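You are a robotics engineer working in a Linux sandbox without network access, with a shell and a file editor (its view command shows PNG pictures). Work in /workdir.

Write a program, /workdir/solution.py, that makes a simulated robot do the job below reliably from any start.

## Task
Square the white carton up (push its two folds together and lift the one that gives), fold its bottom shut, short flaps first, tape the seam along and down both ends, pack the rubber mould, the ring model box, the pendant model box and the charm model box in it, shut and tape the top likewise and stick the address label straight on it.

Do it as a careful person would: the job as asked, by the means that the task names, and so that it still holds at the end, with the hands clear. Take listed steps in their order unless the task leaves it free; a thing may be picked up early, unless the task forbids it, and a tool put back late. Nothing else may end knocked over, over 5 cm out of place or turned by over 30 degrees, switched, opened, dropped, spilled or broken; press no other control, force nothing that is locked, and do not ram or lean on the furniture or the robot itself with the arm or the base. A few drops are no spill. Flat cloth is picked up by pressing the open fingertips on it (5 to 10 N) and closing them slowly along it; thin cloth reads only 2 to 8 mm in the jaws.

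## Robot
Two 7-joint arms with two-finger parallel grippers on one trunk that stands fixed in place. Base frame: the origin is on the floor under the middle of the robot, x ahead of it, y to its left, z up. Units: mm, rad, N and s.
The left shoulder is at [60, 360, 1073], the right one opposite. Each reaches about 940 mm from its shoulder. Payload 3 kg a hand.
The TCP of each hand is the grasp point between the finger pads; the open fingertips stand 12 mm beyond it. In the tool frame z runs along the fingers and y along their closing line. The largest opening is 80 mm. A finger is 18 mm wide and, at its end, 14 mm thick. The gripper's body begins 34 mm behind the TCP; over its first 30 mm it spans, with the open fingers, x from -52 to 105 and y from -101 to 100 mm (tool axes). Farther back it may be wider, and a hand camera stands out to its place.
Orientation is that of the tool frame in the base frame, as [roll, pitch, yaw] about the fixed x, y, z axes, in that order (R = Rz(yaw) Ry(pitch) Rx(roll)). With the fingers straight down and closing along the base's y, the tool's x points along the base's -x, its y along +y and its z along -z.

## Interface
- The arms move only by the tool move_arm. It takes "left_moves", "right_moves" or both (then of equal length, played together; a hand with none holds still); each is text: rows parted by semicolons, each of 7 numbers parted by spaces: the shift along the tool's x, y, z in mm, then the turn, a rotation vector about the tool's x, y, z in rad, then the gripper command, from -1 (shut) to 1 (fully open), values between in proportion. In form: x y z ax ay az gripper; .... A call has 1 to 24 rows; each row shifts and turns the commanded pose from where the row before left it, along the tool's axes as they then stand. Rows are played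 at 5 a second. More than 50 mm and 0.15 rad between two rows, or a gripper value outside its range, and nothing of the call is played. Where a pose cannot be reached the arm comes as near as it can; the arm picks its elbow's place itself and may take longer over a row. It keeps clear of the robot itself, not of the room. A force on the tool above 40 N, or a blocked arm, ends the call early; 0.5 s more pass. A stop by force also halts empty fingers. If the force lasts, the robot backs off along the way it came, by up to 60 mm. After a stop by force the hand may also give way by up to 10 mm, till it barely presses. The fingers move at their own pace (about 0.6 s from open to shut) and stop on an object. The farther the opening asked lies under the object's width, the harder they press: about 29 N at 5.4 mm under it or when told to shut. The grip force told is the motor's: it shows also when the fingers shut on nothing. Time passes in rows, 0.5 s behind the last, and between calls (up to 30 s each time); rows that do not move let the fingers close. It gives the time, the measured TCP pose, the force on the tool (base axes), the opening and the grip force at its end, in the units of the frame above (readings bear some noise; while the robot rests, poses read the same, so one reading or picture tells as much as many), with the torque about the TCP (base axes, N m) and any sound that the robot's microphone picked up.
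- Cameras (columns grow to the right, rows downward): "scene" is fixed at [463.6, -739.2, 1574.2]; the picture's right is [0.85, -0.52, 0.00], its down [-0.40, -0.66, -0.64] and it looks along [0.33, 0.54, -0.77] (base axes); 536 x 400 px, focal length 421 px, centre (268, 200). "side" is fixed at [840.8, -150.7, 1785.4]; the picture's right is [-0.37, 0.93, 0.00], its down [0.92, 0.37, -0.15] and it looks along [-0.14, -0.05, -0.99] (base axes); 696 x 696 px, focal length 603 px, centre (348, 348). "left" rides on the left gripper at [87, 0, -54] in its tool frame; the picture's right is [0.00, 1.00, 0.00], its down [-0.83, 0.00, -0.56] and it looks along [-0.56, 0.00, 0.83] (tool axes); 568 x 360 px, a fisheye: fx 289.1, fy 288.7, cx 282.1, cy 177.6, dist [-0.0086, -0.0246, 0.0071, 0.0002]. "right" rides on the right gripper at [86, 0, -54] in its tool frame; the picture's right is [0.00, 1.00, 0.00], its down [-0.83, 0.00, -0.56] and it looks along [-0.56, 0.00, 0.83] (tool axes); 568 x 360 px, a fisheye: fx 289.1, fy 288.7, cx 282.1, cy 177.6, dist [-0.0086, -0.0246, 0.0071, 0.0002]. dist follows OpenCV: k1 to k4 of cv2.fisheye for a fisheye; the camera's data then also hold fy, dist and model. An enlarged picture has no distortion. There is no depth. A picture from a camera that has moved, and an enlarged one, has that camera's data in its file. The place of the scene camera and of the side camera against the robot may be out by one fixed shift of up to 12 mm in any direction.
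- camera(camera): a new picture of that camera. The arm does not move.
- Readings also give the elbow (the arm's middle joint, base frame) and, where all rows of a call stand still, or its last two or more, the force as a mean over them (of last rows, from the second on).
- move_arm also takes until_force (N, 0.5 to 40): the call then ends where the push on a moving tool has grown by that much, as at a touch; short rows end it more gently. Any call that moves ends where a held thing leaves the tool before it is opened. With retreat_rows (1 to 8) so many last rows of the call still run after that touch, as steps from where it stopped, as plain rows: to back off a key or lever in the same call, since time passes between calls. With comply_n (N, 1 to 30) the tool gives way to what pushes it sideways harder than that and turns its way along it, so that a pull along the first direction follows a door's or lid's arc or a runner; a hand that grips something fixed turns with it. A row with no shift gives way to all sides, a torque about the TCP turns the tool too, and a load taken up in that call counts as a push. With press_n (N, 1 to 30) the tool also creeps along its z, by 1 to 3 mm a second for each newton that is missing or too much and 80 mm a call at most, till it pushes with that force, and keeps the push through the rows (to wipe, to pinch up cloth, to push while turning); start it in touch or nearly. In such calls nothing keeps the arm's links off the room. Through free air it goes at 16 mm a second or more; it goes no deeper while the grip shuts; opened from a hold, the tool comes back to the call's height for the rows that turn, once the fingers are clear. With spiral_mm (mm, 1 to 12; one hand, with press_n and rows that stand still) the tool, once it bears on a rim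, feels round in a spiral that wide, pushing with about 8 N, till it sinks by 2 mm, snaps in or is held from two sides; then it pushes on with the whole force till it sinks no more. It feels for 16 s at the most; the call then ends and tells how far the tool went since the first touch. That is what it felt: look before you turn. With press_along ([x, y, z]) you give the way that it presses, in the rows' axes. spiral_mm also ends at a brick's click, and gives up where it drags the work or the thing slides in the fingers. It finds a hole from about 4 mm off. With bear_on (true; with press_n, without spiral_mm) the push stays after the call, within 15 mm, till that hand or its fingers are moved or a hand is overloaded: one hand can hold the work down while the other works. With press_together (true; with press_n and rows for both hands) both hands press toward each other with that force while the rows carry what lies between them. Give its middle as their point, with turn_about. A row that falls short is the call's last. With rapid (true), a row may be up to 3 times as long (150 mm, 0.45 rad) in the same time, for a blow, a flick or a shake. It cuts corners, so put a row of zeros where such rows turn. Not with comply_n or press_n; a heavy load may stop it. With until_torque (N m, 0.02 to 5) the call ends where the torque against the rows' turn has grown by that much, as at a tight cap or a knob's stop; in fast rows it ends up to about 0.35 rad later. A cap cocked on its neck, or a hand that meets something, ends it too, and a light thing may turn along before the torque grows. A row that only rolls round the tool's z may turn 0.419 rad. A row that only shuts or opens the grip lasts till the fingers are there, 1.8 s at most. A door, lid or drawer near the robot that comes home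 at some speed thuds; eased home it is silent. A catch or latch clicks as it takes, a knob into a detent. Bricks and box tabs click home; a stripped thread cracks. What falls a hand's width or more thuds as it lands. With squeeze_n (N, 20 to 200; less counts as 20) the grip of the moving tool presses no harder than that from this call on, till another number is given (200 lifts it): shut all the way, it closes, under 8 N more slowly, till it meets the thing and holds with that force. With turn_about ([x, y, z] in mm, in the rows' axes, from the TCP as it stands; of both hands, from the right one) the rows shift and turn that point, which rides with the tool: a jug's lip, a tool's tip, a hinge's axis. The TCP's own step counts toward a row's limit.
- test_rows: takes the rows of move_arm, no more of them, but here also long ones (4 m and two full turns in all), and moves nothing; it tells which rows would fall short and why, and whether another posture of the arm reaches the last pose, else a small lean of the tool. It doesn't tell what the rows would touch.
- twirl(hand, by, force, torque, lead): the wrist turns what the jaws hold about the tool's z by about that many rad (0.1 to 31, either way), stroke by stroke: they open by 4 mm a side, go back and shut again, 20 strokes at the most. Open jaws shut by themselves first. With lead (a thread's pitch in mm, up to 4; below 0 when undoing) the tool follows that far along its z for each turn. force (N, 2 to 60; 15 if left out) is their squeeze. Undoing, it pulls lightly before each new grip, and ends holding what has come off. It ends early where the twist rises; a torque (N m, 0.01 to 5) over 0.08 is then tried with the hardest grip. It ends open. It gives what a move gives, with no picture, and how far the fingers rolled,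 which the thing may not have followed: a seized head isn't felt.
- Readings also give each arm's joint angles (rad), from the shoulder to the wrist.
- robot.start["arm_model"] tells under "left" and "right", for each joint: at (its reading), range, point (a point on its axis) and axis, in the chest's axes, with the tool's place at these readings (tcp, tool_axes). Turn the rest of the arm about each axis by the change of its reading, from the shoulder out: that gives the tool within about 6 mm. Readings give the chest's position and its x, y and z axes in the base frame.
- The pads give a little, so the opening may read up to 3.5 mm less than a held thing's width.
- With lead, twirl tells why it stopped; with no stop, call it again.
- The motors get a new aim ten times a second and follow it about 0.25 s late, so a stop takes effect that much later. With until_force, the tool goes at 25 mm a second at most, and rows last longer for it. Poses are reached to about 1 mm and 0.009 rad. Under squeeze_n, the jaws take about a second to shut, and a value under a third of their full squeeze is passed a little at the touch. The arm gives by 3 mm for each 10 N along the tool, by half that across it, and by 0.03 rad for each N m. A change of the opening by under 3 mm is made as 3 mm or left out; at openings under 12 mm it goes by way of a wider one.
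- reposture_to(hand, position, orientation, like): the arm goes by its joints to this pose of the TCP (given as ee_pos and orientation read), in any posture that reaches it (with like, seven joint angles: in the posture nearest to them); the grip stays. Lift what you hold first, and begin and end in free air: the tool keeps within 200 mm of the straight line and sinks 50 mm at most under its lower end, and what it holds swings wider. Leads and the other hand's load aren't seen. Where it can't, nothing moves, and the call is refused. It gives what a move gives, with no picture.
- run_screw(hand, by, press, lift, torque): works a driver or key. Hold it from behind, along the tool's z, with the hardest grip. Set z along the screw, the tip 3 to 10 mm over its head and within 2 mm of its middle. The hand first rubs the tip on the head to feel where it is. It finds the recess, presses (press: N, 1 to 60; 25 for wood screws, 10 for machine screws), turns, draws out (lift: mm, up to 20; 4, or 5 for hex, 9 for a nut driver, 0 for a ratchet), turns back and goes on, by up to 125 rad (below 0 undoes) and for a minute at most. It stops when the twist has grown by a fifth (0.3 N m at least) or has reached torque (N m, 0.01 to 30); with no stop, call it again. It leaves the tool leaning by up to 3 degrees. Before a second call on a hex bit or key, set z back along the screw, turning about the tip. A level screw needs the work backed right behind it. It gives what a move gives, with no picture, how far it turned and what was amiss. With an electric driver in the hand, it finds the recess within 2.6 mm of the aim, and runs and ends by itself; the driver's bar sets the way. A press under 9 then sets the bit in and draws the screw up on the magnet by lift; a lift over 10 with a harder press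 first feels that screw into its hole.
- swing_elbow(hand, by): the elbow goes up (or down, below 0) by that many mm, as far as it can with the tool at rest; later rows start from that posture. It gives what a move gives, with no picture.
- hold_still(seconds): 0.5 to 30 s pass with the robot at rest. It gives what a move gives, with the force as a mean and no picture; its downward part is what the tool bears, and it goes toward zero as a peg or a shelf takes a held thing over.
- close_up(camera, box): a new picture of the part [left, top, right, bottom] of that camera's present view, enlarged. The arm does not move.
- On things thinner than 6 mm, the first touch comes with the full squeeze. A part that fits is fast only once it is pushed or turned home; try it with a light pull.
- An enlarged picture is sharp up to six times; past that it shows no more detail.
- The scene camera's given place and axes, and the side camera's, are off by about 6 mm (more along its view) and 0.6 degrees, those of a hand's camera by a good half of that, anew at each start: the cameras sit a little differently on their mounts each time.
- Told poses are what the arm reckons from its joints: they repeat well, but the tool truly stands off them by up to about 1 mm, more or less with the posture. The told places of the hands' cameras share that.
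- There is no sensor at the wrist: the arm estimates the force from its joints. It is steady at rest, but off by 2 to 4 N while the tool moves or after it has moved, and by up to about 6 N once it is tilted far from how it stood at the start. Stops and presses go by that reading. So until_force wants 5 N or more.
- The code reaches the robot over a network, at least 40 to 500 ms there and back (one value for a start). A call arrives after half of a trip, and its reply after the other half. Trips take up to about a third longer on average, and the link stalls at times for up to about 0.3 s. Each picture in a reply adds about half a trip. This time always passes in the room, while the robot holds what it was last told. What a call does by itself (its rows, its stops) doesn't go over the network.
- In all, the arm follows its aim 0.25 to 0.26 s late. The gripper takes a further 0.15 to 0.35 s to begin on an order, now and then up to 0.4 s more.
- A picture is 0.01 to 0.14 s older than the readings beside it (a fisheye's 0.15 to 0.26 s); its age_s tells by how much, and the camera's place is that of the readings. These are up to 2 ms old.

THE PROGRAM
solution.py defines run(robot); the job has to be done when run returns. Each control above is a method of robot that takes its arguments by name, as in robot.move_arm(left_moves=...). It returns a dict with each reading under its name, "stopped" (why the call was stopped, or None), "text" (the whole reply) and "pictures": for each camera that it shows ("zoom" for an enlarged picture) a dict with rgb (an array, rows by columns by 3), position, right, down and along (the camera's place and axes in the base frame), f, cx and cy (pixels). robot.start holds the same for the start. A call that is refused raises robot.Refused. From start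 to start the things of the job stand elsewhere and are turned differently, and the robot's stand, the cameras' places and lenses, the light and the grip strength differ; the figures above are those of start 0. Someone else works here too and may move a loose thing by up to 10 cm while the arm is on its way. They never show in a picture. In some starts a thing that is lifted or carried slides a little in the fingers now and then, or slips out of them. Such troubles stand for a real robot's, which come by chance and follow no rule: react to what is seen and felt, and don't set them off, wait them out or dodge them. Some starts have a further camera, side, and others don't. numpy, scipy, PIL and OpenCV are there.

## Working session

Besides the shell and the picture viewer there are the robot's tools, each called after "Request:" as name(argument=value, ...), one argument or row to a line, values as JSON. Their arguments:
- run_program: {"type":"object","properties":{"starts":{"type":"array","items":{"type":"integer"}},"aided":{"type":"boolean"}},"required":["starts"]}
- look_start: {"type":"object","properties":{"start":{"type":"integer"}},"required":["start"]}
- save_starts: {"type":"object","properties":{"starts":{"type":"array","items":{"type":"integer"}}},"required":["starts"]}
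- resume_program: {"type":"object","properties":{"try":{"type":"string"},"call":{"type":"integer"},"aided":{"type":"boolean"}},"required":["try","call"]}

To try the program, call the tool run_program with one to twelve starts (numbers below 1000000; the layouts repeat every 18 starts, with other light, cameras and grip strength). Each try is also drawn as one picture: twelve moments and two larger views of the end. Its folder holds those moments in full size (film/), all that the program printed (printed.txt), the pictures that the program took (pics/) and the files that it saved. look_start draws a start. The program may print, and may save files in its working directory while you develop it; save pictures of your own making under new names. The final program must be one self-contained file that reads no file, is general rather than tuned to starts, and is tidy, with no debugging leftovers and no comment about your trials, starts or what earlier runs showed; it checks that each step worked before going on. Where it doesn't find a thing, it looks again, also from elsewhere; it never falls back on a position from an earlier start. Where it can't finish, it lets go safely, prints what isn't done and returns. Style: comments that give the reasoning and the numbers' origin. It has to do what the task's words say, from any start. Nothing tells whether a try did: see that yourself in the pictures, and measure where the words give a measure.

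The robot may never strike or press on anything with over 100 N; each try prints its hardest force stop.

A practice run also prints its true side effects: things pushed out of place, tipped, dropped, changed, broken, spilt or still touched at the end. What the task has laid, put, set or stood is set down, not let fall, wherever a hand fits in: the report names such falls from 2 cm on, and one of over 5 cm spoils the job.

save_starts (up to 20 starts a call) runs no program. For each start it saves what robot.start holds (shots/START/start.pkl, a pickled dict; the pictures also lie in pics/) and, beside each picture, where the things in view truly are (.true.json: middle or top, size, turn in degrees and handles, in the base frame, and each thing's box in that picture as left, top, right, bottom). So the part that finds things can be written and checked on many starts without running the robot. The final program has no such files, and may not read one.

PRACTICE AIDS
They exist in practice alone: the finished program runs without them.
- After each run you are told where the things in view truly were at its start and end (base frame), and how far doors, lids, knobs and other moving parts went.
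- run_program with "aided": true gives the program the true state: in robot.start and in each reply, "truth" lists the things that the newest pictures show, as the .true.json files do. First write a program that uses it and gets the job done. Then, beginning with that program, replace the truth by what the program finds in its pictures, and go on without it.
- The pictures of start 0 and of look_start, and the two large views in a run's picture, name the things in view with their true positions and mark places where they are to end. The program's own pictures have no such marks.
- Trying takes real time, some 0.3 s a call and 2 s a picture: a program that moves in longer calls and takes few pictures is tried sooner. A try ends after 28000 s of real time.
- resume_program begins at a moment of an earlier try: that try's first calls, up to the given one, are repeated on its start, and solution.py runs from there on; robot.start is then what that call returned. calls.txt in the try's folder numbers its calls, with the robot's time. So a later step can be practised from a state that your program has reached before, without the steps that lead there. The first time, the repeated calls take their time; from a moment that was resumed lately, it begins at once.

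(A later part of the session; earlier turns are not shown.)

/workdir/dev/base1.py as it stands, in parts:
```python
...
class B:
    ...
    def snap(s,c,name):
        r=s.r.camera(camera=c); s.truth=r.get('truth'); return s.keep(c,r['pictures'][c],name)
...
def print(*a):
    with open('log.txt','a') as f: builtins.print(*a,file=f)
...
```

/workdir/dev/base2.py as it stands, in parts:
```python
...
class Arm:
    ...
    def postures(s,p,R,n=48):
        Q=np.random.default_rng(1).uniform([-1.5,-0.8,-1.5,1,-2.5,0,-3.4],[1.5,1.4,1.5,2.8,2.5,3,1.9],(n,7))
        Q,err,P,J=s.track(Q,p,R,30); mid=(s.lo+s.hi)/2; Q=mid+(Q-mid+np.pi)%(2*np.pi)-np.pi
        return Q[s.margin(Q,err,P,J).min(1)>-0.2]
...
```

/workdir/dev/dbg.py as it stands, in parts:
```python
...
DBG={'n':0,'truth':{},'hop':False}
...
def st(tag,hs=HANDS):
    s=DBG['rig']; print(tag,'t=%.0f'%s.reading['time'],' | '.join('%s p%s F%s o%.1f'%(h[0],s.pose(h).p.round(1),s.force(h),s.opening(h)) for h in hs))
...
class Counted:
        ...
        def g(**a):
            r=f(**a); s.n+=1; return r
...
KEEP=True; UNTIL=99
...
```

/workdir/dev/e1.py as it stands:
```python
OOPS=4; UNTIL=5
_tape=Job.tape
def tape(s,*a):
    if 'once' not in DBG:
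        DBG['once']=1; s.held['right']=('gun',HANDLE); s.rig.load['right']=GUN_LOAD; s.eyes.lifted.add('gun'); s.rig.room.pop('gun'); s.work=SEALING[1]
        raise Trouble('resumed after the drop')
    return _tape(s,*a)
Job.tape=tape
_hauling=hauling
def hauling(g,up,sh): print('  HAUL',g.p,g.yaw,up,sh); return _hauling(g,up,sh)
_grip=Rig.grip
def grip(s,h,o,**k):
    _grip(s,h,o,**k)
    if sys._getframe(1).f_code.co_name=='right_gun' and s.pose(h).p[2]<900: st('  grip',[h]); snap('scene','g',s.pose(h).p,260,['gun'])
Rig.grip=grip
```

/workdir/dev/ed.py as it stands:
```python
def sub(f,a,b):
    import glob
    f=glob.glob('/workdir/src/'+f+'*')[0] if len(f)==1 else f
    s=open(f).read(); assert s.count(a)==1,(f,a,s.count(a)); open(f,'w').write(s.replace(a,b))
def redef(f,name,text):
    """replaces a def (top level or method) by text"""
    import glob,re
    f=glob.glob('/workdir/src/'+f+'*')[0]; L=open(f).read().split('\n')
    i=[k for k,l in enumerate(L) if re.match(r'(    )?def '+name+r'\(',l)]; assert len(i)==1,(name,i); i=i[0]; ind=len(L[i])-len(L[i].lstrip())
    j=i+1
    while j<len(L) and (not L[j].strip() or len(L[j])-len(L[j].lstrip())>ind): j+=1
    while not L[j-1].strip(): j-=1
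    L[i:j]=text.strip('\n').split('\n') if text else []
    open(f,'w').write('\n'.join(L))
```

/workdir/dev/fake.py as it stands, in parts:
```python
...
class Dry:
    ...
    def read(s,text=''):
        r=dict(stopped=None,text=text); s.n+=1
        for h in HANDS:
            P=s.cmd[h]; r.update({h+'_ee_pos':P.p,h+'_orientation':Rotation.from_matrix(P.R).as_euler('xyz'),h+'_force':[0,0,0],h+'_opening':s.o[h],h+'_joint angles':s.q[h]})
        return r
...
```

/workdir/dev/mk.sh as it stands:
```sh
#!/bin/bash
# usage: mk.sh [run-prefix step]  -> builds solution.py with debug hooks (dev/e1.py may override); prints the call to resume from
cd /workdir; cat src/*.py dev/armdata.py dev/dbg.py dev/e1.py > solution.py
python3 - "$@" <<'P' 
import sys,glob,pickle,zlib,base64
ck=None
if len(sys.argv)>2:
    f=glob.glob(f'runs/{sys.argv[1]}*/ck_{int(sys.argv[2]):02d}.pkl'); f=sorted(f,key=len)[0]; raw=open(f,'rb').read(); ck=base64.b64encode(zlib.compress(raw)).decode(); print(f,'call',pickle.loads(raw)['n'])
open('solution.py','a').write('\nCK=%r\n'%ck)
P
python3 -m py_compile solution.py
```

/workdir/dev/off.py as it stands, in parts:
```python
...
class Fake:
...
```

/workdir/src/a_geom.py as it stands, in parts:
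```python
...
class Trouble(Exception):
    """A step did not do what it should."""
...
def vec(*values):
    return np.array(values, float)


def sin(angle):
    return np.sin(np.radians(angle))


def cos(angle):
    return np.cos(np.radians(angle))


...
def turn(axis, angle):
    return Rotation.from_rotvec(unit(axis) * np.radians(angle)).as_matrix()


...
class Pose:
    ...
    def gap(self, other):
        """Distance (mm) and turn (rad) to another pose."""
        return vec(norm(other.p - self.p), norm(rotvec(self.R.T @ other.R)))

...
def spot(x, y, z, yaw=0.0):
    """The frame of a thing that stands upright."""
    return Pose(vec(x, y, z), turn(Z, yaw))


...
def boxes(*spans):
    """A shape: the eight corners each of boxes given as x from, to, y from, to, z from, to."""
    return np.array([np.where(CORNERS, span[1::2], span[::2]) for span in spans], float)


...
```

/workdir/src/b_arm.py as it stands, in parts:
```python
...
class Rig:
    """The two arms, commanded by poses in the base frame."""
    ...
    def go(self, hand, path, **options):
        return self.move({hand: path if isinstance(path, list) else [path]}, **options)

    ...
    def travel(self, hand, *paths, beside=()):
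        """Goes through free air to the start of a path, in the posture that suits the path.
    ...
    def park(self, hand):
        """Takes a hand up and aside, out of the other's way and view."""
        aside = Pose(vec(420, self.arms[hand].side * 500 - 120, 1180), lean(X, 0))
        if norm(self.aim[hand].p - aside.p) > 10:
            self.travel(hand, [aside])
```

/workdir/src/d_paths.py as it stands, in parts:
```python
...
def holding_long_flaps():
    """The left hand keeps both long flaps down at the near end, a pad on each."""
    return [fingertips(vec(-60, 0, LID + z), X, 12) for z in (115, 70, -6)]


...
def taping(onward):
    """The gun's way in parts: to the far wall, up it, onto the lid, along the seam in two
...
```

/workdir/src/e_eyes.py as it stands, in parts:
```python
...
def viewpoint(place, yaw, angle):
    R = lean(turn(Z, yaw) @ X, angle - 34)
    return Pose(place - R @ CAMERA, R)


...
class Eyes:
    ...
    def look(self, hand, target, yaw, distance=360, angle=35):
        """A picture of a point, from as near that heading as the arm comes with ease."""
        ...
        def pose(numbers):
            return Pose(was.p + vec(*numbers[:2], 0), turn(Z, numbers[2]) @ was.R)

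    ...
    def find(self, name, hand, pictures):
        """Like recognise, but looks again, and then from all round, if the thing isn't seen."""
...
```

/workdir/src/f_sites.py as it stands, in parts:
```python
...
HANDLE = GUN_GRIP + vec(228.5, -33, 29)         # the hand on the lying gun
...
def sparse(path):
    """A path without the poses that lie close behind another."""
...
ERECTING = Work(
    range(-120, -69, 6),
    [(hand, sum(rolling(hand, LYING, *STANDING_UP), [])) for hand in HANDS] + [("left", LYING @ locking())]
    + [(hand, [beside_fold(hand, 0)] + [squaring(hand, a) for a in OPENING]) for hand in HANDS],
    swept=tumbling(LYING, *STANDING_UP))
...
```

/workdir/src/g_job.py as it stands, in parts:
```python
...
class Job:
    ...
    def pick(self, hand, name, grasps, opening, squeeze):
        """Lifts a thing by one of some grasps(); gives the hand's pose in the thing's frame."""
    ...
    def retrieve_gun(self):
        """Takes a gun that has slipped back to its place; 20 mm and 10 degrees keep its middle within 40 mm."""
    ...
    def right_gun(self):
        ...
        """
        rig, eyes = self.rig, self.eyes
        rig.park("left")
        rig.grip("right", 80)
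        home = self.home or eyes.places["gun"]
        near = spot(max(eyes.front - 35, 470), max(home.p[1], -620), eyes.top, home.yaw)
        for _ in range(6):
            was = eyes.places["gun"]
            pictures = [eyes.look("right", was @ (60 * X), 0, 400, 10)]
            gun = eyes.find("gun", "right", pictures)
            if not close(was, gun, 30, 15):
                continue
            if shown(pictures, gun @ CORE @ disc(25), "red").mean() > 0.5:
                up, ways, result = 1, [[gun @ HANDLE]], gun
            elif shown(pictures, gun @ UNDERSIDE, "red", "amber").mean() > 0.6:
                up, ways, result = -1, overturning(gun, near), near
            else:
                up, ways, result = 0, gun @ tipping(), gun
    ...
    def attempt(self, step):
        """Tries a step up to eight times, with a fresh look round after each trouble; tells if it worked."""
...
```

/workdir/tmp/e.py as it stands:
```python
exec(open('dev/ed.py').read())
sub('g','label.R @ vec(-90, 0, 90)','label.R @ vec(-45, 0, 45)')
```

```bash
cd /workdir && python3 - <<'E'
exec(open('dev/ed.py').read())
sub('g','''            pictures = [eyes.look("right", was @ (60 * X), 0, 400, 10)]
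''','''            middle = was @ (60 * X)
            pictures = [eyes.look("right", middle, 0, 400, np.interp(middle[0], [700, 1000], [10, 45]))]
''')
E
cat > tmp/reach.py <<'E'
exec(open('/workdir/dev/off.py').read())
rig=Rig(Fake()); arm=rig.arms['right']; bench=boxes((330,2000,-1500,1500,0,740))
for y in (-300,-500,-700,-820):
    out=[]
    for x in range(450,1101,50):
        angle=np.interp(x,[700,1000],[10,45]); views=[]
        for aside in (0,-20,20,-45,45,-75,75):
            for slant in (angle,angle-15,angle+10):
                ray=turn(Z,aside)@vec(sin(slant),0,-cos(slant)); views.append([viewpoint(vec(x,y,740)-400*ray,aside,slant+8)])
        out.append(arm.postures(views,bench,24)[1].max())
    print(y,np.round(out,1))
E
python3 tmp/reach.py; dev/mk.sh 115_start141 4
```

```text
-300 [0.9 0.9 0.9 0.9 0.9 0.8 0.8 0.9 0.9 0.9 0.9 0.8 0.9 0.7]
-500 [1.  1.  0.9 0.9 0.9 0.9 0.9 0.9 0.9 0.9 0.9 0.9 0.8 0.7]
-700 [1.  1.  1.  1.  0.8 0.7 0.7 0.8 0.8 0.9 0.9 0.8 0.7 0.3]
-820 [ 1.   1.   0.9  0.9  0.7  0.5  0.4  0.5  0.6  0.7  0.7  0.7  0.3 -1. ]
runs/115_start141/ck_04.pkl call 338
```

Request:
resume_program(
  try="114_start141",
  call=339,
  aided=true,
)

```text
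start 141: the program ran to its end; ended at 864 s after 153 calls; force stops 0; side effects: none; picture: runs/117_start141/film.png
truly, at the start (base frame, mm): rubber mould middle [703.0, -53.0, 750.0], turned -41.0 degrees; white carton inside top [699.0, -267.0, 818.0], turned -111.0 degrees; ring model box middle [623.0, 55.0, 758.0], turned 133.0 degrees; pendant model box middle [736.0, 79.0, 755.0], turned 118.0 degrees; charm model box middle [681.0, 209.0, 755.0], turned -141.0 degrees; address label middle [856.0, 33.0, 815.0], turned -87.0 degrees; white carton back bottom flap middle [604.0, -391.0, 751.0], turned to 0.0 degrees (shut 90.0, open 0.0); white carton right bottom flap middle [597.0, -421.0, 744.0], turned to -0.0 degrees (shut 90.0, open 0.0); white carton front bottom flap middle [658.0, -251.0, 742.0], turned to 0.0 degrees (shut 90.0, open 0.0); white carton left bottom flap middle [672.0, -224.0, 748.0], turned to 0.0 degrees (shut 90.0, open 0.0); white carton back wall middle [685.0, -422.0, 751.0], turned to 178.0 degrees (shut 90.0, open 0.0); white carton right wall middle [674.0, -450.0, 744.0], turned to 2.0 degrees (shut 90.0, open 0.0); white carton left wall middle [749.0, -254.0, 748.0], turned to 2.0 degrees (shut 90.0, open 0.0); white carton back top flap middle [766.0, -453.0, 751.0], turned to 0.0 degrees (shut 90.0, open 0.0); white carton front top flap middle [819.0, -313.0, 742.0], turned to 0.0 degrees (shut 90.0, open 0.0); white carton left top flap middle [826.0, -283.0, 748.0], turned to 0.0 degrees (shut 90.0, open 0.0)
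truly, at the end (base frame, mm): white carton middle [679.0, -238.0, 864.0], turned 5.0 degrees; rubber mould middle [782.0, 270.0, 750.0], turned -41.0 degrees; white carton inside top [672.0, -162.0, 906.0], turned 5.0 degrees; ring model box middle [602.0, 272.0, 758.0], turned 134.0 degrees; pendant model box middle [819.0, 170.0, 755.0], turned 118.0 degrees; charm model box middle [681.0, 209.0, 755.0], turned -141.0 degrees; address label middle [856.0, 33.0, 815.0], turned -87.0 degrees; white carton right bottom flap middle [744.0, -154.0, 908.0], turned to 89.9 degrees (shut 90.0, open 0.0); white carton right wall middle [782.0, -152.0, 864.0], turned to 87.7 degrees (shut 90.0, open 0.0); white carton back bottom flap middle [675.0, -123.0, 912.0], turned to 90.2 degrees (shut 90.0, open 0.0); white carton front bottom flap middle [676.0, -200.0, 912.0], turned to 90.1 degrees (shut 90.0, open 0.0); white carton back wall middle [671.0, -85.0, 864.0], turned to 92.3 degrees (shut 90.0, open 0.0); white carton left bottom flap middle [607.0, -169.0, 908.0], turned to 89.9 degrees (shut 90.0, open 0.0); white carton right top flap middle [782.0, -152.0, 782.0], turned to -0.0 degrees (shut 90.0, open 0.0); white carton left wall middle [569.0, -171.0, 864.0], turned to 87.7 degrees (shut 90.0, open 0.0); white carton front top flap middle [679.0, -238.0, 778.0], turned to 0.1 degrees (shut 90.0, open 0.0)
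truly, parts that move: white carton back bottom flap turns from 90 (shut) to 0 (open) degrees: 0 at the start, 0 to 90.3 on the way, 90.2 at the end; white carton right bottom flap turns from 90 (shut) to 0 (open) degrees: -0 at the start, -0 to 89.9 on the way, 89.9 at the end; white carton front bottom flap turns from 90 (shut) to 0 (open) degrees: 0 at the start, 0 to 90.1 on the way, 90.1 at the end; white carton left bottom flap turns from 90 (shut) to 0 (open) degrees: 0 at the start, 0 to 89.9 on the way, 89.9 at the end; white carton back wall turns from 90 (shut) to 0 (open) degrees: 178 at the start, 91.8 to 178 on the way, 92.3 at the end; white carton right wall turns from 90 (shut) to 0 (open) degrees: 2 at the start, 2 to 88.2 on the way, 87.7 at the end; white carton left wall turns from 90 (shut) to 0 (open) degrees: 2 at the start, 2 to 88.2 on the way, 87.7 at the end; white carton back top flap turns from 90 (shut) to 0 (open) degrees: 0 at the start, -0.1 to 1.8 on the way, 1.6 at the end
```

```bash
cd /workdir; mkdir -p bak/src_c18a && cp src/* bak/src_c18a/; grep -v "bear<drag\|see rubber\|see ring\|see pend\|see charm\|see feeder" runs/117_start141/log.txt | cut -c1-170; python3 - <<'E'
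import cv2,glob,numpy as np
F=sorted(glob.glob('/workdir/runs/117_start141/v*_g.png')); ims=[cv2.resize(cv2.imread(f),(400,400)) for f in F]
cv2.imwrite('/workdir/tmp/m.png',np.hstack(ims))
E
```

```text
== 4 tape the bottom #338 t=603
Trouble: resumed after the drop
OOPS #338 Trouble <lambda>/tape
fail t=603 l p[ 419.7  380.6 1179.6] F[1.3 0.8 0. ] o69.9 | r p[ 887.1 -378.6 1071.8] F[-1.   1.9 -5.7] o22.0
  T v01_fail carton [644, -213, 864] y-20.0 t90 Kbf=50 fbf=51 lbf=88 rbf=88 rw=88.2
   heard thud
  .put t=614 r p[ 790.7 -580.3  805.7] F[-1.1 -0.5  0.2] o69.9
  .touch<put! t=616 r p[ 790.7 -580.4  800.4] F[-2.5  0.8 -0.6] o69.9
  .put t=618 r p[ 790.2 -580.4  859.5] F[-2.3  1.6 -1.9] o80.0
  .put t=619 r p[ 746.1 -575.3  865.9] F[-1.9  0.7 -0.8] o80.0
  see gun #352 [ 746.7 -603.5  739.8] -3.6 moved 27.0 2.0 q83/1 
  see carton #356 [ 673.6 -140.9  863.8] -20.3 moved 24.9 0.3 q92/1 sk88.3 [89. 48. 73. 51.] TRUE [ 672.5 -141.5  864. ] y-20.0 sk[88.2] Kb50 fb51 lb88 rb88 
  see gun #359 [ 745.2 -606.5  739.8] -1.1 moved 3.3 2.5 q94/1 
  site [ 674. -141.  864.] -20 same 40 23s
  see gun #384 [ 745.2 -607.1  739.8] -1.0 moved 0.6 0.1 q93/1 
  .pick t=687 r p[ 790.1 -608.5  766. ] F[-1.9  0.6  1.1] o60.0
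  .pick t=691 r p[ 789.5 -608.2  895.8] F[-0.3 -0.3 -4.8] o22.0
  INHAND gun [-4.  0. -1.]
  see carton #397 [ 673.4 -140.2  863.8] -20.3 moved 0.7 0.1 q95/1 sk88.7 [91. 43. 88. 52.] TRUE [ 672.5 -141.5  864. ] y-20.0 sk[88.2] Kb50 fb51 lb88 rb88 
  .draw_tape t=714 l p[ 615.7 -120.4  941.9] F[3.  1.4 8.9] o80.0
  .draw_tape t=715 l p[ 615.5 -121.1  928.9] F[ 1.3  1.4 12.3] o68.7
draw aim [133.  -0. -60.] dev [-2.   2.1 -0.2] sw 11 F [-3.3  2.5 -5.1] o22.0 L [ 2.  1. 11.]
   heard rip
start_tape aim [83.  0. 13.] dev [ 8.  -0.9 -3. ] sw 21 F [ 6.   1.8 -4.9] o25.2 L [-3.  3. 12.]
   heard rip
draw aim [88.  0.  9.] dev [-3.6  2.1  4.6] sw 21 F [-0.1  0.7  1.1] o22.0 L [-0.  1.  9.]
   heard rip
draw aim [40. -0.  9.] dev [-3.2  2.1  4.2] sw 16 F [-0.5  2.5  4. ] o22.0 L [-0.  1.  9.]
  .draw_tape t=728 l p[ 651.9 -135.1  927. ] F[-2.6  3.4 12.9] o69.6 | r p[ 824.3 -192.3 1096.3] F[-1.3  2.6 -3.8] o22.0
  .draw_tape t=732 l p[740.4 -21.1 998.2] F[ 3.2  2.1 -0.4] o69.6
  INHAND gun [1. 0. 1.]
  see carton #411 [ 711.  -154.2  863.8] -19.0 moved 0.1 1.4 q96/1 sk88.0 [90. 90. 90. 90.] TRUE [ 708.5 -155.2  864. ] y-19.0 sk[87.7] Kb90 fb90 lb90 rb90 
  .draw_tape t=734 l p[713.8 -92.3 932.1] F[2.  1.5 0.8] o69.6
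  .bear<draw_tape t=735 l p[714.2 -92.  928.4] F[2.2 1.  2.6] o69.6
  .bear<draw_tape t=736 l p[714.2 -91.9 928.2] F[0.8 1.4 9.8] o69.6
  .bear<draw_tape t=737 l p[714.2 -91.9 928.1] F[-0.1  1.8 13.1] o69.6
   heard rip, rip, rip
   heard rip, rip
draw aim [-100.    2.    9.] dev [2.9 2.4 4.8] sw -16 F [1.7 1.5 4.2] o22.0 L [-1.  3. 13.]
draw aim [-126.    3.  -10.] dev [-1.   1.5 -0.1] sw -70 F [-1.   1.7 -6.3] o22.0 L [-0.  2. 13.]
bear aim [-124.    3.  -10.] dev [-1.2  1.8 -0.1] sw -70 F [-0.4  1.8 -7.1] o22.0 L [-1.  2. 13.]
bear aim [-121.    3.  -10.] dev [-1.9  1.7 -1.4] sw -69 F [-1.5  2.  -6.7] o22.0 L [ 0.  1. 13.]
   heard rip
bear aim [-119.    3.  -10.] dev [-3.4  1.4 -1.8] sw -69 F [-4.4  2.1 -6.3] o22.0 L [ 2.  1. 11.]
bear aim [-118.    3.  -10.] dev [-4.2  1.6 -2.2] sw -69 F [-6.9  2.7 -5.2] o22.0 L [ 4.  1. 11.]
   heard rip
draw aim [-112.    3.  -58.] dev [-4.9  3.6 -3.4] sw -69 F [-8.3  1.7 -3.2] o22.6 L [ 7.  1. 11.]
draw aim [-113.    3.  -58.] dev [-0.   3.3  0.1] sw -45 F [-0.7  2.3 -6.1] o22.6 L [ 6.  1. 11.]
   heard snap
draw aim [-113.    3.  -58.] dev [-3.4  3.5 -0.6] sw -40 F [-8.4  1.  -3.1] o22.6 L [ 6.  1. 11.]
draw aim [-142.    3.   70.] dev [0.9 1.4 0.1] sw -20 F [-2.4  1.3 -5.8] o22.0 L [ 5.  2. 12.]
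  .draw_tape t=768 l p[739.9 -21.4 998.7] F[ 3.2  2.7 -1. ] o69.6
  .put t=775 r p[ 790.1 -607.2  807.3] F[-1.1  0.1 -3.5] o22.0
  .touch<put! t=780 r p[ 789.7 -606.6  766.2] F[ 0.4  1.1 -3.4] o22.0
  .put t=783 r p[ 790.1 -606.6  825.8] F[-1.7  0.  -0.1] o36.0
  .put t=784 r p[ 746.3 -607.4  865.2] F[ 0.3  1.3 -0.9] o80.0
  see gun #437 [ 748.9 -605.6  739.8] -0.6 moved 4.0 0.4 q94/1 
  see carton #441 [ 711.2 -152.5  863.8] -18.8 moved 1.7 0.1 q93/1 sk88.4 [90. 90. 90. 90.] TRUE [ 710.5 -153.5  864. ] y-19.0 sk[87.7] Kb90 Kt2 fb90 lb90 rb90 
  TAPED #441 -1 True #############################..................
  see carton #447 [ 711.6 -152.6  863.8] -18.9 moved 0.4 0.0 q98/1 sk87.5 [90. 90. 90. 90.] TRUE [ 710.5 -153.5  864. ] y-19.0 sk[87.7] Kb90 fb90 lb90 rb90 
  see gun #451 [ 748.4 -604.9  739.8] -0.6 moved 1.0 0.1 q94/1 
  site [ 675. -160.  864.] 6  0 9s
   hop left True d0.66 err 0.01 13.7s [ 0.06 -0.63 -0.09  2.39 -0.05  1.39 -0.  ] [0.2  0.02 0.07 2.05 0.   1.08 0.28] 
  see carton #475 [ 711.7 -152.8  863.8] -18.7 moved 0.3 0.2 q94/1 sk87.9 [90. 90. 90. 90.] TRUE [ 710.5 -153.5  864. ] y-19.0 sk[87.7] Kb90 Kt2 fb90 lb90 rb90 
  .drag t=844 r p[ 711.6 -152.   929.4] F[-1.  -0.3  0.5] o80.0
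  .drag t=854 r p[ 676.1 -159.4  926.3] F[-1.1 -0.3  3.7] o80.0
  .drag t=855 r p[ 675.  -159.2 1052.4] F[-1.9  0.6 -1.3] o80.0
  see carton #485 [ 677.4 -160.6  863.8] 5.2 moved 2.5 0.8 q90/1 sk87.1 [90. 90. 90. 90.] TRUE [ 675.2 -161.5  864. ] y5.0 sk[87.7] Kb90 Kt2 fb90 lb90 rb90 
  see carton #491 [ 675.  -159.1  863.8] 4.9 moved 2.9 0.3 q97/1 sk88.1 [90. 90. 90. 90.] TRUE [ 675.2 -161.5  864. ] y5.0 sk[87.7] Kb90 fb90 lb90 rb90 
  TAPED #491 1 True #############################..................
DONE #491 t=863Traceback (most recent call last):
  File "<stdin>", line 3, in <module>
    return _nx.concatenate(arrs, 1, dtype=dtype, casting=casting)
           ~~~~~~~~~~~~~~~^^^^^^^^^^^^^^^^^^^^^^^^^^^^^^^^^^^^^^^
ValueError: need at least one array to concatenate
```

View /workdir/tmp/m.png

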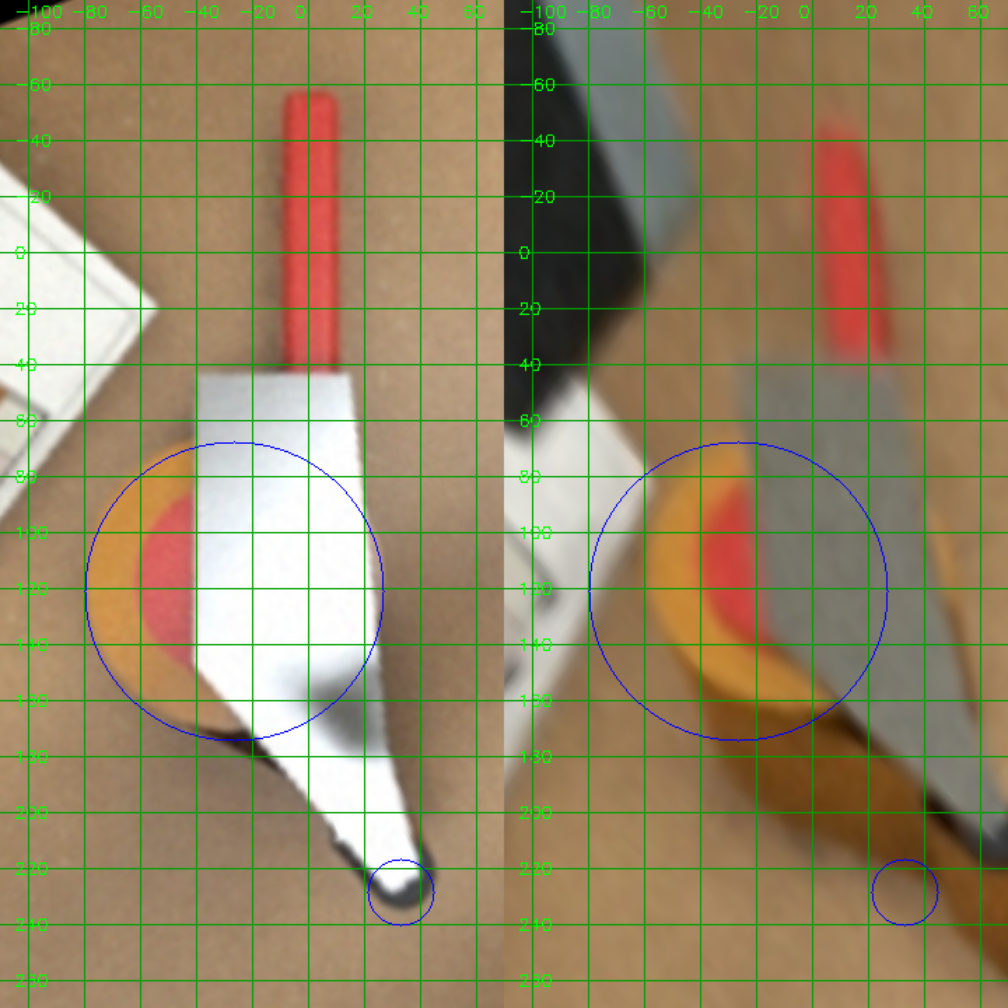

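```bash
cd /workdir
cat > dev/drops.py <<'E'
OOPS=3; UNTIL=1; KEEP=False
_hauling=hauling
def hauling(g,up,sh): print('  HAUL',g.p.round(),round(g.yaw),up,sh.round()); return _hauling(g,up,sh)
_grip=Rig.grip
def grip(s,h,o,**k):
    _grip(s,h,o,**k)
    if sys._getframe(1).f_code.co_name=='right_gun' and s.pose(h).p[2]<900 and o: snap('scene','g',s.pose(h).p,300,['gun'])
Rig.grip=grip
_hop2=Rig.hop
def hop2(s,h,q):
    ok=_hop2(s,h,q)
    if ok and DBG.get('count') and h in DBG['job'].held:
        DBG['count']-=1
        if not DBG['count']: drop(s)
    return ok
Rig.hop=hop2
def drop(s):
    st('  INJECT',['right']); s.grip('right',80); s.go('right',s.aim['right'],rest=3); s.grip('right',0); raise Trouble('injected drop')
def after(job):
    rig,eyes=job.rig,job.eyes; job.work=ERECTING; home=eyes.places['gun']; print('HOME',home.p.round(),round(home.yaw),eyes.front)
    job.review=lambda: (rig.park('left'),eyes.find('gun','right',[]))
    for count in (3,4,2):
        state={'n':count}
        def step():
            job.retrieve_gun()
            if state['n']:
                DBG['count']=state['n']; state['n']=0
                job.pick('right','gun',lambda:[HANDLE],60,200)
                c=spot(max(eyes.front+110,620),-160,864,-15)
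                rig.travel('right',c@sparse(sum(taping(80),[])),beside=c@holding_long_flaps())
                DBG['count']=0; drop(rig)
        DBG['oops']=0; ok=job.attempt(step); g=eyes.places['gun']
        print('RESULT',count,ok,g.gap(home)*(1,57.3)); rig.park('right'); snap('scene','res',g@(90*X),300,['gun'])
E
cp dev/drops.py dev/e1.py; dev/mk.sh
```

```text
(no output)
```

Request:
run_program(
  starts=[15,12,5,9,1,16],
  aided=true,
)

```text
start 15: the program ran to its end; ended at 229 s after 118 calls; force stops 0; side effects: pc gun is still touched; picture: runs/118_start15/film.png
truly, at the start (base frame, mm): white carton middle [738.0, -282.0, 742.0], turned -111.0 degrees; rubber mould middle [703.0, -53.0, 750.0], turned -41.0 degrees; white carton inside top [699.0, -267.0, 818.0], turned -111.0 degrees; ring model box middle [623.0, 55.0, 758.0], turned 133.0 degrees; pendant model box middle [736.0, 79.0, 755.0], turned 118.0 degrees; charm model box middle [681.0, 209.0, 755.0], turned -141.0 degrees; address label middle [856.0, 33.0, 815.0], turned -87.0 degrees; white carton back bottom flap middle [604.0, -391.0, 751.0], turned to 0.0 degrees (shut 90.0, open 0.0); white carton front bottom flap middle [658.0, -251.0, 742.0], turned to 0.0 degrees (shut 90.0, open 0.0); white carton left bottom flap middle [672.0, -224.0, 748.0], turned to 0.0 degrees (shut 90.0, open 0.0); white carton right bottom flap middle [597.0, -421.0, 744.0], turned to -0.0 degrees (shut 90.0, open 0.0); white carton back wall middle [685.0, -422.0, 751.0], turned to 178.0 degrees (shut 90.0, open 0.0); white carton left wall middle [749.0, -254.0, 748.0], turned to 2.0 degrees (shut 90.0, open 0.0); white carton right wall middle [674.0, -450.0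, 744.0], turned to 2.0 degrees (shut 90.0, open 0.0); white carton back top flap middle [766.0, -453.0, 751.0], turned to 0.0 degrees (shut 90.0, open 0.0); white carton front top flap middle [819.0, -313.0, 742.0], turned to 0.0 degrees (shut 90.0, open 0.0)
truly, at the end (base frame, mm): white carton middle [708.0, -283.0, 742.0], turned -130.0 degrees; rubber mould middle [703.0, -53.0, 750.0], turned -41.0 degrees; white carton inside top [676.0, -256.0, 818.0], turned -130.0 degrees; ring model box middle [623.0, 55.0, 758.0], turned 133.0 degrees; pendant model box middle [736.0, 79.0, 755.0], turned 118.0 degrees; charm model box middle [681.0, 209.0, 755.0], turned -141.0 degrees; address label middle [856.0, 33.0, 815.0], turned -87.0 degrees; red tape gun middle [704.0, -609.0, 769.0], turned -156.0 degrees; white carton right top flap middle [655.0, -474.0, 745.0], turned to 0.6 degrees (shut 90.0, open 0.0); white carton back top flap middle [677.0, -454.0, 751.0], turned to -0.2 degrees (shut 90.0, open 0.0); white carton right wall middle [592.0, -421.0, 744.0], turned to 2.0 degrees (shut 90.0, open 0.0); white carton back wall middle [611.0, -398.0, 751.0], turned to 178.0 degrees (shut 90.0, open 0.0); white carton right bottom flap middle [529.0, -368.0, 745.0], turned to 0.2 degrees (shut 90.0, open 0.0); white carton back bottom flap middle [545.0, -342.0, 751.0], turned to 0.1 degrees (shut 90.0, open 0.0); wax ring slice middle [597.0, -1013.0, 746.0], turned -90.0 degrees; wax ring slice middle [663.0, -1013.0, 746.0], turned -90.0 degrees
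truly, parts that move: white carton back bottom flap turns from 90 (shut) to 0 (open) degrees: 0 at the start, 0 to 0.1 on the way, 0.1 at the end; white carton front bottom flap turns from 90 (shut) to 0 (open) degrees: 0 at the start, 0 to 0.3 on the way, 0.3 at the end; white carton left bottom flap turns from 90 (shut) to 0 (open) degrees: 0 at the start, 0 to 0 on the way, 0 at the end; white carton right bottom flap turns from 90 (shut) to 0 (open) degrees: -0 at the start, -0 to 0.2 on the way, 0.2 at the end; white carton back wall turns from 90 (shut) to 0 (open) degrees: 178 at the start, 178 to 178 on the way, 178 at the end; white carton left wall turns from 90 (shut) to 0 (open) degrees: 2 at the start, 2 to 2 on the way, 2 at the end; white carton right wall turns from 90 (shut) to 0 (open) degrees: 2 at the start, 2 to 2 on the way, 2 at the end; white carton back top flap turns from 90 (shut) to 0 (open) degrees: 0 at the start, -1.2 to 0 on the way, -0.2 at the end

start 12: the program ran to its end; ended at 1021 s after 583 calls; force stops 0; side effects: none; picture: runs/118_start12/film.png
truly, at the start (base frame, mm): white carton middle [692.0, -215.0, 742.0], turned -100.0 degrees; rubber mould middle [679.0, 213.0, 750.0], turned -100.0 degrees; white carton inside top [651.0, -208.0, 818.0], turned -100.0 degrees; ring model box middle [583.0, 108.0, 758.0], turned -157.0 degrees; pendant model box middle [572.0, 256.0, 755.0], turned 173.0 degrees; charm model box middle [625.0, -21.0, 755.0], turned -6.0 degrees; address label middle [688.0, 95.0, 815.0], turned -96.0 degrees; white carton back bottom flap middle [581.0, -348.0, 751.0], turned to 0.0 degrees (shut 90.0, open 0.0); label feeder middle [714.0, 93.0, 777.0], turned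 -96.0 degrees; white carton right bottom flap middle [580.0, -378.0, 744.0], turned to -0.0 degrees (shut 90.0, open 0.0); white carton front bottom flap middle [607.0, -201.0, 742.0], turned to 0.0 degrees (shut 90.0, open 0.0); white carton left bottom flap middle [616.0, -172.0, 748.0], turned to 0.0 degrees (shut 90.0, open 0.0); white carton back wall middle [666.0, -363.0, 751.0], turned to 178.0 degrees (shut 90.0, open 0.0); white carton right wall middle [661.0, -393.0, 744.0], turned to 2.0 degrees (shut 90.0, open 0.0); white carton left wall middle [698.0, -186.0, 748.0], turned to 2.0 degrees (shut 90.0, open 0.0); white carton back top flap middle [751.0, -378.0, 751.0], turned to 0.0 degrees (shut 90.0, open 0.0)
truly, at the end (base frame, mm): white carton middle [569.0, -232.0, 742.0], turned -163.0 degrees; rubber mould middle [679.0, 213.0, 750.0], turned -100.0 degrees; white carton inside top [557.0, -192.0, 818.0], turned -163.0 degrees; ring model box middle [583.0, 108.0, 758.0], turned -157.0 degrees; pendant model box middle [572.0, 256.0, 755.0], turned 173.0 degrees; charm model box middle [625.0, -21.0, 755.0], turned -6.0 degrees; address label middle [688.0, 95.0, 815.0], turned -96.0 degrees; white carton back top flap middle [452.0, -360.0, 751.0], turned to -0.8 degrees (shut 90.0, open 0.0); white carton right top flap middle [422.0, -365.0, 745.0], turned to 1.0 degrees (shut 90.0, open 0.0); white carton front top flap middle [595.0, -315.0, 742.0], turned to 0.9 degrees (shut 90.0, open 0.0); white carton left top flap middle [623.0, -302.0, 749.0], turned to -0.9 degrees (shut 90.0, open 0.0); red tape gun middle [575.0, -523.0, 767.0], turned -71.0 degrees; white carton back wall middle [426.0, -277.0, 751.0], turned to 178.0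 degrees (shut 90.0, open 0.0); white carton right wall middle [397.0, -287.0, 744.0], turned to 2.0 degrees (shut 90.0, open 0.0); white carton left wall middle [598.0, -223.0, 748.0], turned to 2.0 degrees (shut 90.0, open 0.0); white carton back bottom flap middle [400.0, -195.0, 751.0], turned to -0.7 degrees (shut 90.0, open 0.0)
truly, parts that move: white carton back bottom flap turns from 90 (shut) to 0 (open) degrees: 0 at the start, -0.7 to 0 on the way, -0.7 at the end; white carton right bottom flap turns from 90 (shut) to 0 (open) degrees: -0 at the start, -0 to -0 on the way, 0 at the end; white carton front bottom flap turns from 90 (shut) to 0 (open) degrees: 0 at the start, 0 to 0.1 on the way, 0.1 at the end; white carton left bottom flap turns from 90 (shut) to 0 (open) degrees: 0 at the start, 0 to 0.3 on the way, 0.3 at the end; white carton back wall turns from 90 (shut) to 0 (open) degrees: 178 at the start, 178 to 178 on the way, 178 at the end; white carton right wall turns from 90 (shut) to 0 (open) degrees: 2 at the start, 2 to 2 on the way, 2 at the end; white carton left wall turns from 90 (shut) to 0 (open) degrees: 2 at the start, 2 to 2 on the way, 2 at the end; white carton back top flap turns from 90 (shut) to 0 (open) degrees: 0 at the start, -1 to 0 on the way, -0.8 at the end

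start 5: the program ran to its end; ended at 302 s after 177 calls; force stops 0; side effects: pc gun is still touched; picture: runs/118_start5/film.png
truly, at the start (base frame, mm): white carton middle [637.0, -156.0, 742.0], turned -125.0 degrees; rubber mould middle [487.0, -33.0, 750.0], turned -2.0 degrees; white carton inside top [603.0, -132.0, 818.0], turned -125.0 degrees; ring model box middle [596.0, 45.0, 758.0], turned -110.0 degrees; pendant model box middle [641.0, 177.0, 755.0], turned 110.0 degrees; charm model box middle [561.0, 283.0, 755.0], turned 29.0 degrees; address label middle [780.0, 72.0, 815.0], turned -82.0 degrees; white carton back bottom flap middle [481.0, -230.0, 751.0], turned to 0.0 degrees (shut 90.0, open 0.0); white carton back wall middle [552.0, -280.0, 751.0], turned to 178.0 degrees (shut 90.0, open 0.0); white carton right bottom flap middle [467.0, -257.0, 744.0], turned to -0.0 degrees (shut 90.0, open 0.0); white carton right wall middle [535.0, -305.0, 744.0], turned to 2.0 degrees (shut 90.0, open 0.0); white carton back top flap middle [623.0, -329.0, 751.0], turned to 0.0 degrees (shut 90.0, open 0.0); white carton front bottom flap middle [566.0, -107.0, 742.0], turned to 0.0 degrees (shut 90.0, open 0.0); white carton left bottom flap middle [587.0, -85.0, 748.0], turned to 0.0 degrees (shut 90.0, open 0.0); white carton left wall middle [654.0, -132.0, 748.0], turned to 2.0 degrees (shut 90.0, open 0.0); white carton front top flap middle [708.0, -206.0, 742.0], turned to 0.0 degrees (shut 90.0, open 0.0)
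truly, at the end (base frame, mm): white carton middle [637.0, -156.0, 742.0], turned -125.0 degrees; rubber mould middle [487.0, -33.0, 750.0], turned -2.0 degrees; white carton inside top [603.0, -132.0, 818.0], turned -125.0 degrees; ring model box middle [596.0, 45.0, 758.0], turned -110.0 degrees; pendant model box middle [641.0, 177.0, 755.0], turned 110.0 degrees; charm model box middle [561.0, 283.0, 755.0], turned 29.0 degrees; address label middle [780.0, 72.0, 815.0], turned -82.0 degrees; red tape gun middle [886.0, -292.0, 769.0], turned -87.0 degrees; white carton front top flap middle [708.0, -206.0, 742.0], turned to 0.0 degrees (shut 90.0, open 0.0); white carton left top flap middle [722.0, -179.0, 748.0], turned to 0.0 degrees (shut 90.0, open 0.0); carton leaflet middle [1036.0, -263.0, 873.0], turned -85.0 degrees; white carton back top flap middle [623.0, -329.0, 751.0], turned to 0.0 degrees (shut 90.0, open 0.0); white carton right top flap middle [602.0, -351.0, 744.0], turned to -0.0 degrees (shut 90.0, open 0.0); white carton left wall middle [654.0, -132.0, 748.0], turned to 2.0 degrees (shut 90.0, open 0.0); white carton back wall middle [552.0, -280.0, 751.0], turned to 178.0 degrees (shut 90.0, open 0.0); white carton right wall middle [535.0, -305.0, 744.0], turned to 2.0 degrees (shut 90.0, open 0.0)
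truly, parts that move: white carton back bottom flap turns from 90 (shut) to 0 (open) degrees: 0 at the start, 0 to 0 on the way, 0 at the end; white carton back wall turns from 90 (shut) to 0 (open) degrees: 178 at the start, 178 to 178 on the way, 178 at the end; white carton right bottom flap turns from 90 (shut) to 0 (open) degrees: -0 at the start, -0 to -0 on the way, -0 at the end; white carton right wall turns from 90 (shut) to 0 (open) degrees: 2 at the start, 2 to 2 on the way, 2 at the end; white carton back top flap turns from 90 (shut) to 0 (open) degrees: 0 at the start, 0 to 0 on the way, 0 at the end; white carton front bottom flap turns from 90 (shut) to 0 (open) degrees: 0 at the start, 0 to 0 on the way, 0 at the end; white carton left bottom flap turns from 90 (shut) to 0 (open) degrees: 0 at the start, 0 to 0 on the way, 0 at the end; white carton left wall turns from 90 (shut) to 0 (open) degrees: 2 at the start, 2 to 2 on the way, 2 at the end

start 9: the program ran to its end; ended at 256 s after 153 calls; force stops 0; side effects: pc gun is still touched; picture: runs/118_start9/film.png
truly, at the start (base frame, mm): white carton middle [493.0, -248.0, 742.0], turned -88.0 degrees; rubber mould middle [432.0, -77.0, 750.0], turned 109.0 degrees; white carton inside top [451.0, -249.0, 818.0], turned -88.0 degrees; ring model box middle [503.0, 37.0, 758.0], turned -71.0 degrees; pendant model box middle [442.0, 172.0, 755.0], turned -127.0 degrees; charm model box middle [628.0, 43.0, 755.0], turned -95.0 degrees; address label middle [681.0, -118.0, 815.0], turned -117.0 degrees; white carton back top flap middle [584.0, -395.0, 751.0], turned to 0.0 degrees (shut 90.0, open 0.0); white carton right top flap middle [581.0, -425.0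, 744.0], turned to -0.0 degrees (shut 90.0, open 0.0); white carton back wall middle [497.0, -398.0, 751.0], turned to 178.0 degrees (shut 90.0, open 0.0); white carton front top flap middle [579.0, -245.0, 742.0], turned to 0.0 degrees (shut 90.0, open 0.0); white carton right wall middle [498.0, -428.0, 744.0], turned to 2.0 degrees (shut 90.0, open 0.0); white carton left top flap middle [574.0, -215.0, 748.0], turned to 0.0 degrees (shut 90.0, open 0.0); white carton left wall middle [492.0, -218.0, 748.0], turned to 2.0 degrees (shut 90.0, open 0.0); white carton back bottom flap middle [411.0, -401.0, 751.0], turned to 0.0 degrees (shut 90.0, open 0.0); white carton right bottom flap middle [416.0, -431.0, 744.0], turned to -0.0 degrees (shut 90.0, open 0.0)
truly, at the end (base frame, mm): white carton middle [486.0, -233.0, 742.0], turned -90.0 degrees; rubber mould middle [432.0, -77.0, 750.0], turned 109.0 degrees; white carton inside top [444.0, -233.0, 819.0], turned -90.0 degrees; ring model box middle [503.0, 37.0, 758.0], turned -71.0 degrees; pendant model box middle [442.0, 172.0, 755.0], turned -127.0 degrees; charm model box middle [628.0, 43.0, 755.0], turned -95.0 degrees; address label middle [681.0, -118.0, 815.0], turned -118.0 degrees; white carton back top flap middle [571.0, -384.0, 751.0], turned to 0.5 degrees (shut 90.0, open 0.0); red tape gun middle [784.0, -200.0, 769.0], turned -107.0 degrees; white carton right top flap middle [567.0, -414.0, 744.0], turned to -0.1 degrees (shut 90.0, open 0.0); white carton front top flap middle [572.0, -234.0, 742.0], turned to 0.0 degrees (shut 90.0, open 0.0); white carton left top flap middle [569.0, -204.0, 748.0], turned to 0.2 degrees (shut 90.0, open 0.0); label feeder middle [704.0, -130.0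, 777.0], turned -118.0 degrees; white carton back wall middle [485.0, -383.0, 751.0], turned to 178.0 degrees (shut 90.0, open 0.0); white carton right wall middle [485.0, -414.0, 744.0], turned to 2.0 degrees (shut 90.0, open 0.0); white carton left wall middle [486.0, -203.0, 748.0], turned to 2.0 degrees (shut 90.0, open 0.0)
truly, parts that move: white carton back top flap turns from 90 (shut) to 0 (open) degrees: 0 at the start, 0 to 0.5 on the way, 0.5 at the end; white carton right top flap turns from 90 (shut) to 0 (open) degrees: -0 at the start, -0.1 to -0 on the way, -0.1 at the end; white carton back wall turns from 90 (shut) to 0 (open) degrees: 178 at the start, 178 to 178 on the way, 178 at the end; white carton front top flap turns from 90 (shut) to 0 (open) degrees: 0 at the start, 0 to 0 on the way, 0 at the end; white carton right wall turns from 90 (shut) to 0 (open) degrees: 2 at the start, 2 to 2 on the way, 2 at the end; white carton left top flap turns from 90 (shut) to 0 (open) degrees: 0 at the start, 0 to 0.2 on the way, 0.2 at the end; white carton left wall turns from 90 (shut) to 0 (open) degrees: 2 at the start, 2 to 2 on the way, 2 at the end; white carton back bottom flap turns from 90 (shut) to 0 (open) degrees: 0 at the start, -0.3 to 0 on the way, -0.3 at the end

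start 1: the program ran to its end; ended at 225 s after 118 calls; force stops 0; side effects: none; picture: runs/118_start1/film.png
truly, at the start (base frame, mm): white carton middle [669.0, -246.0, 742.0], turned -101.0 degrees; rubber mould middle [746.0, 132.0, 750.0], turned 62.0 degrees; white carton inside top [628.0, -238.0, 818.0], turned -101.0 degrees; ring model box middle [506.0, -6.0, 758.0], turned -138.0 degrees; pendant model box middle [529.0, 130.0, 755.0], turned 177.0 degrees; charm model box middle [598.0, -23.0, 755.0], turned 115.0 degrees; address label middle [750.0, 8.0, 815.0], turned -99.0 degrees; white carton front bottom flap middle [585.0, -229.0, 742.0], turned to 0.0 degrees (shut 90.0, open 0.0); white carton back bottom flap middle [556.0, -376.0, 751.0], turned to 0.0 degrees (shut 90.0, open 0.0); white carton left bottom flap middle [594.0, -200.0, 748.0], turned to 0.0 degrees (shut 90.0, open 0.0); white carton right bottom flap middle [554.0, -407.0, 744.0], turned to -0.0 degrees (shut 90.0, open 0.0); white carton back wall middle [640.0, -393.0, 751.0], turned to 178.0 degrees (shut 90.0, open 0.0); white carton left wall middle [675.0, -216.0, 748.0], turned to 2.0 degrees (shut 90.0, open 0.0); white carton right wall middle [635.0, -423.0, 744.0], turned to 2.0 degrees (shut 90.0, open 0.0); label feeder middle [776.0, 4.0, 777.0], turned -99.0 degrees; white carton left top flap middle [756.0, -232.0, 748.0], turned to 0.0 degrees (shut 90.0, open 0.0)
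truly, at the end (base frame, mm): white carton middle [669.0, -243.0, 742.0], turned -100.0 degrees; rubber mould middle [746.0, 132.0, 750.0], turned 62.0 degrees; white carton inside top [628.0, -236.0, 818.0], turned -100.0 degrees; ring model box middle [506.0, -6.0, 758.0], turned -138.0 degrees; pendant model box middle [529.0, 130.0, 755.0], turned 177.0 degrees; charm model box middle [598.0, -23.0, 755.0], turned 115.0 degrees; address label middle [750.0, 8.0, 815.0], turned -99.0 degrees; red tape gun middle [799.0, -416.0, 792.0], turned -48.0 degrees; white carton back top flap middle [727.0, -406.0, 751.0], turned to 0.4 degrees (shut 90.0, open 0.0); white carton right top flap middle [718.0, -435.0, 744.0], turned to 0.0 degrees (shut 90.0, open 0.0); white carton back wall middle [642.0, -391.0, 751.0], turned to 178.0 degrees (shut 90.0, open 0.0); white carton front top flap middle [754.0, -259.0, 742.0], turned to 0.0 degrees (shut 90.0, open 0.0); white carton right wall middle [637.0, -421.0, 744.0], turned to 2.0 degrees (shut 90.0, open 0.0); white carton left top flap middle [756.0, -229.0, 748.0], turned to 0.3 degrees (shut 90.0, open 0.0); white carton left wall middle [675.0, -214.0, 748.0], turned to 2.0 degrees (shut 90.0, open 0.0); white carton back bottom flap middle [557.0, -375.0, 751.0], turned to 0.1 degrees (shut 90.0, open 0.0)
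truly, parts that move: white carton front bottom flap turns from 90 (shut) to 0 (open) degrees: 0 at the start, 0 to 0 on the way, 0 at the end; white carton back bottom flap turns from 90 (shut) to 0 (open) degrees: 0 at the start, 0 to 0.1 on the way, 0.1 at the end; white carton left bottom flap turns from 90 (shut) to 0 (open) degrees: 0 at the start, 0 to 0.4 on the way, 0.4 at the end; white carton right bottom flap turns from 90 (shut) to 0 (open) degrees: -0 at the start, -0 to -0 on the way, 0 at the end; white carton back wall turns from 90 (shut) to 0 (open) degrees: 178 at the start, 178 to 178 on the way, 178 at the end; white carton left wall turns from 90 (shut) to 0 (open) degrees: 2 at the start, 2 to 2 on the way, 2 at the end; white carton right wall turns from 90 (shut) to 0 (open) degrees: 2 at the start, 2 to 2 on the way, 2 at the end; white carton left top flap turns from 90 (shut) to 0 (open) degrees: 0 at the start, -0.6 to 0.3 on the way, 0.3 at the end

start 16: the program ran to its end; ended at 466 s after 277 calls; force stops 0; side effects: none; picture: runs/118_start16/film.png
truly, at the start (base frame, mm): white carton middle [653.0, -147.0, 742.0], turned -98.0 degrees; rubber mould middle [626.0, 67.0, 750.0], turned -31.0 degrees; white carton inside top [611.0, -141.0, 818.0], turned -98.0 degrees; ring model box middle [531.0, 50.0, 758.0], turned -2.0 degrees; pendant model box middle [579.0, 242.0, 755.0], turned 57.0 degrees; charm model box middle [487.0, 177.0, 755.0], turned 126.0 degrees; address label middle [744.0, 157.0, 815.0], turned -95.0 degrees; white carton back bottom flap middle [546.0, -284.0, 751.0], turned to 0.0 degrees (shut 90.0, open 0.0); white carton front bottom flap middle [568.0, -135.0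, 742.0], turned to 0.0 degrees (shut 90.0, open 0.0); white carton left bottom flap middle [576.0, -106.0, 748.0], turned to 0.0 degrees (shut 90.0, open 0.0); white carton right bottom flap middle [546.0, -314.0, 744.0], turned to -0.0 degrees (shut 90.0, open 0.0); white carton back wall middle [632.0, -296.0, 751.0], turned to 178.0 degrees (shut 90.0, open 0.0); white carton left wall middle [657.0, -118.0, 748.0], turned to 2.0 degrees (shut 90.0, open 0.0); white carton right wall middle [628.0, -326.0, 744.0], turned to 2.0 degrees (shut 90.0, open 0.0); white carton back top flap middle [717.0, -308.0, 751.0], turned to 0.0 degrees (shut 90.0, open 0.0); white carton front top flap middle [739.0, -160.0, 742.0], turned to 0.0 degrees (shut 90.0, open 0.0)
truly, at the end (base frame, mm): white carton middle [613.0, -131.0, 742.0], turned -97.0 degrees; rubber mould middle [626.0, 67.0, 750.0], turned -31.0 degrees; white carton inside top [571.0, -126.0, 819.0], turned -97.0 degrees; ring model box middle [531.0, 50.0, 758.0], turned -2.0 degrees; pendant model box middle [579.0, 242.0, 755.0], turned 57.0 degrees; charm model box middle [487.0, 177.0, 755.0], turned 126.0 degrees; address label middle [744.0, 157.0, 815.0], turned -95.0 degrees; label feeder middle [770.0, 155.0, 777.0], turned -95.0 degrees
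truly, parts that move: white carton back bottom flap turns from 90 (shut) to 0 (open) degrees: 0 at the start, -1 to 0.1 on the way, 0.1 at the end; white carton front bottom flap turns from 90 (shut) to 0 (open) degrees: 0 at the start, 0 to 0.2 on the way, -0 at the end; white carton left bottom flap turns from 90 (shut) to 0 (open) degrees: 0 at the start, -0.2 to 0.4 on the way, 0.4 at the end; white carton right bottom flap turns from 90 (shut) to 0 (open) degrees: -0 at the start, -0.1 to 0.5 on the way, -0.1 at the end; white carton back wall turns from 90 (shut) to 0 (open) degrees: 178 at the start, 178 to 178 on the way, 178 at the end; white carton left wall turns from 90 (shut) to 0 (open) degrees: 2 at the start, 2 to 2 on the way, 2 at the end; white carton right wall turns from 90 (shut) to 0 (open) degrees: 2 at the start, 2 to 2 on the way, 2 at the end; white carton back top flap turns from 90 (shut) to 0 (open) degrees: 0 at the start, 0 to 0.2 on the way, 0.1 at the end
```

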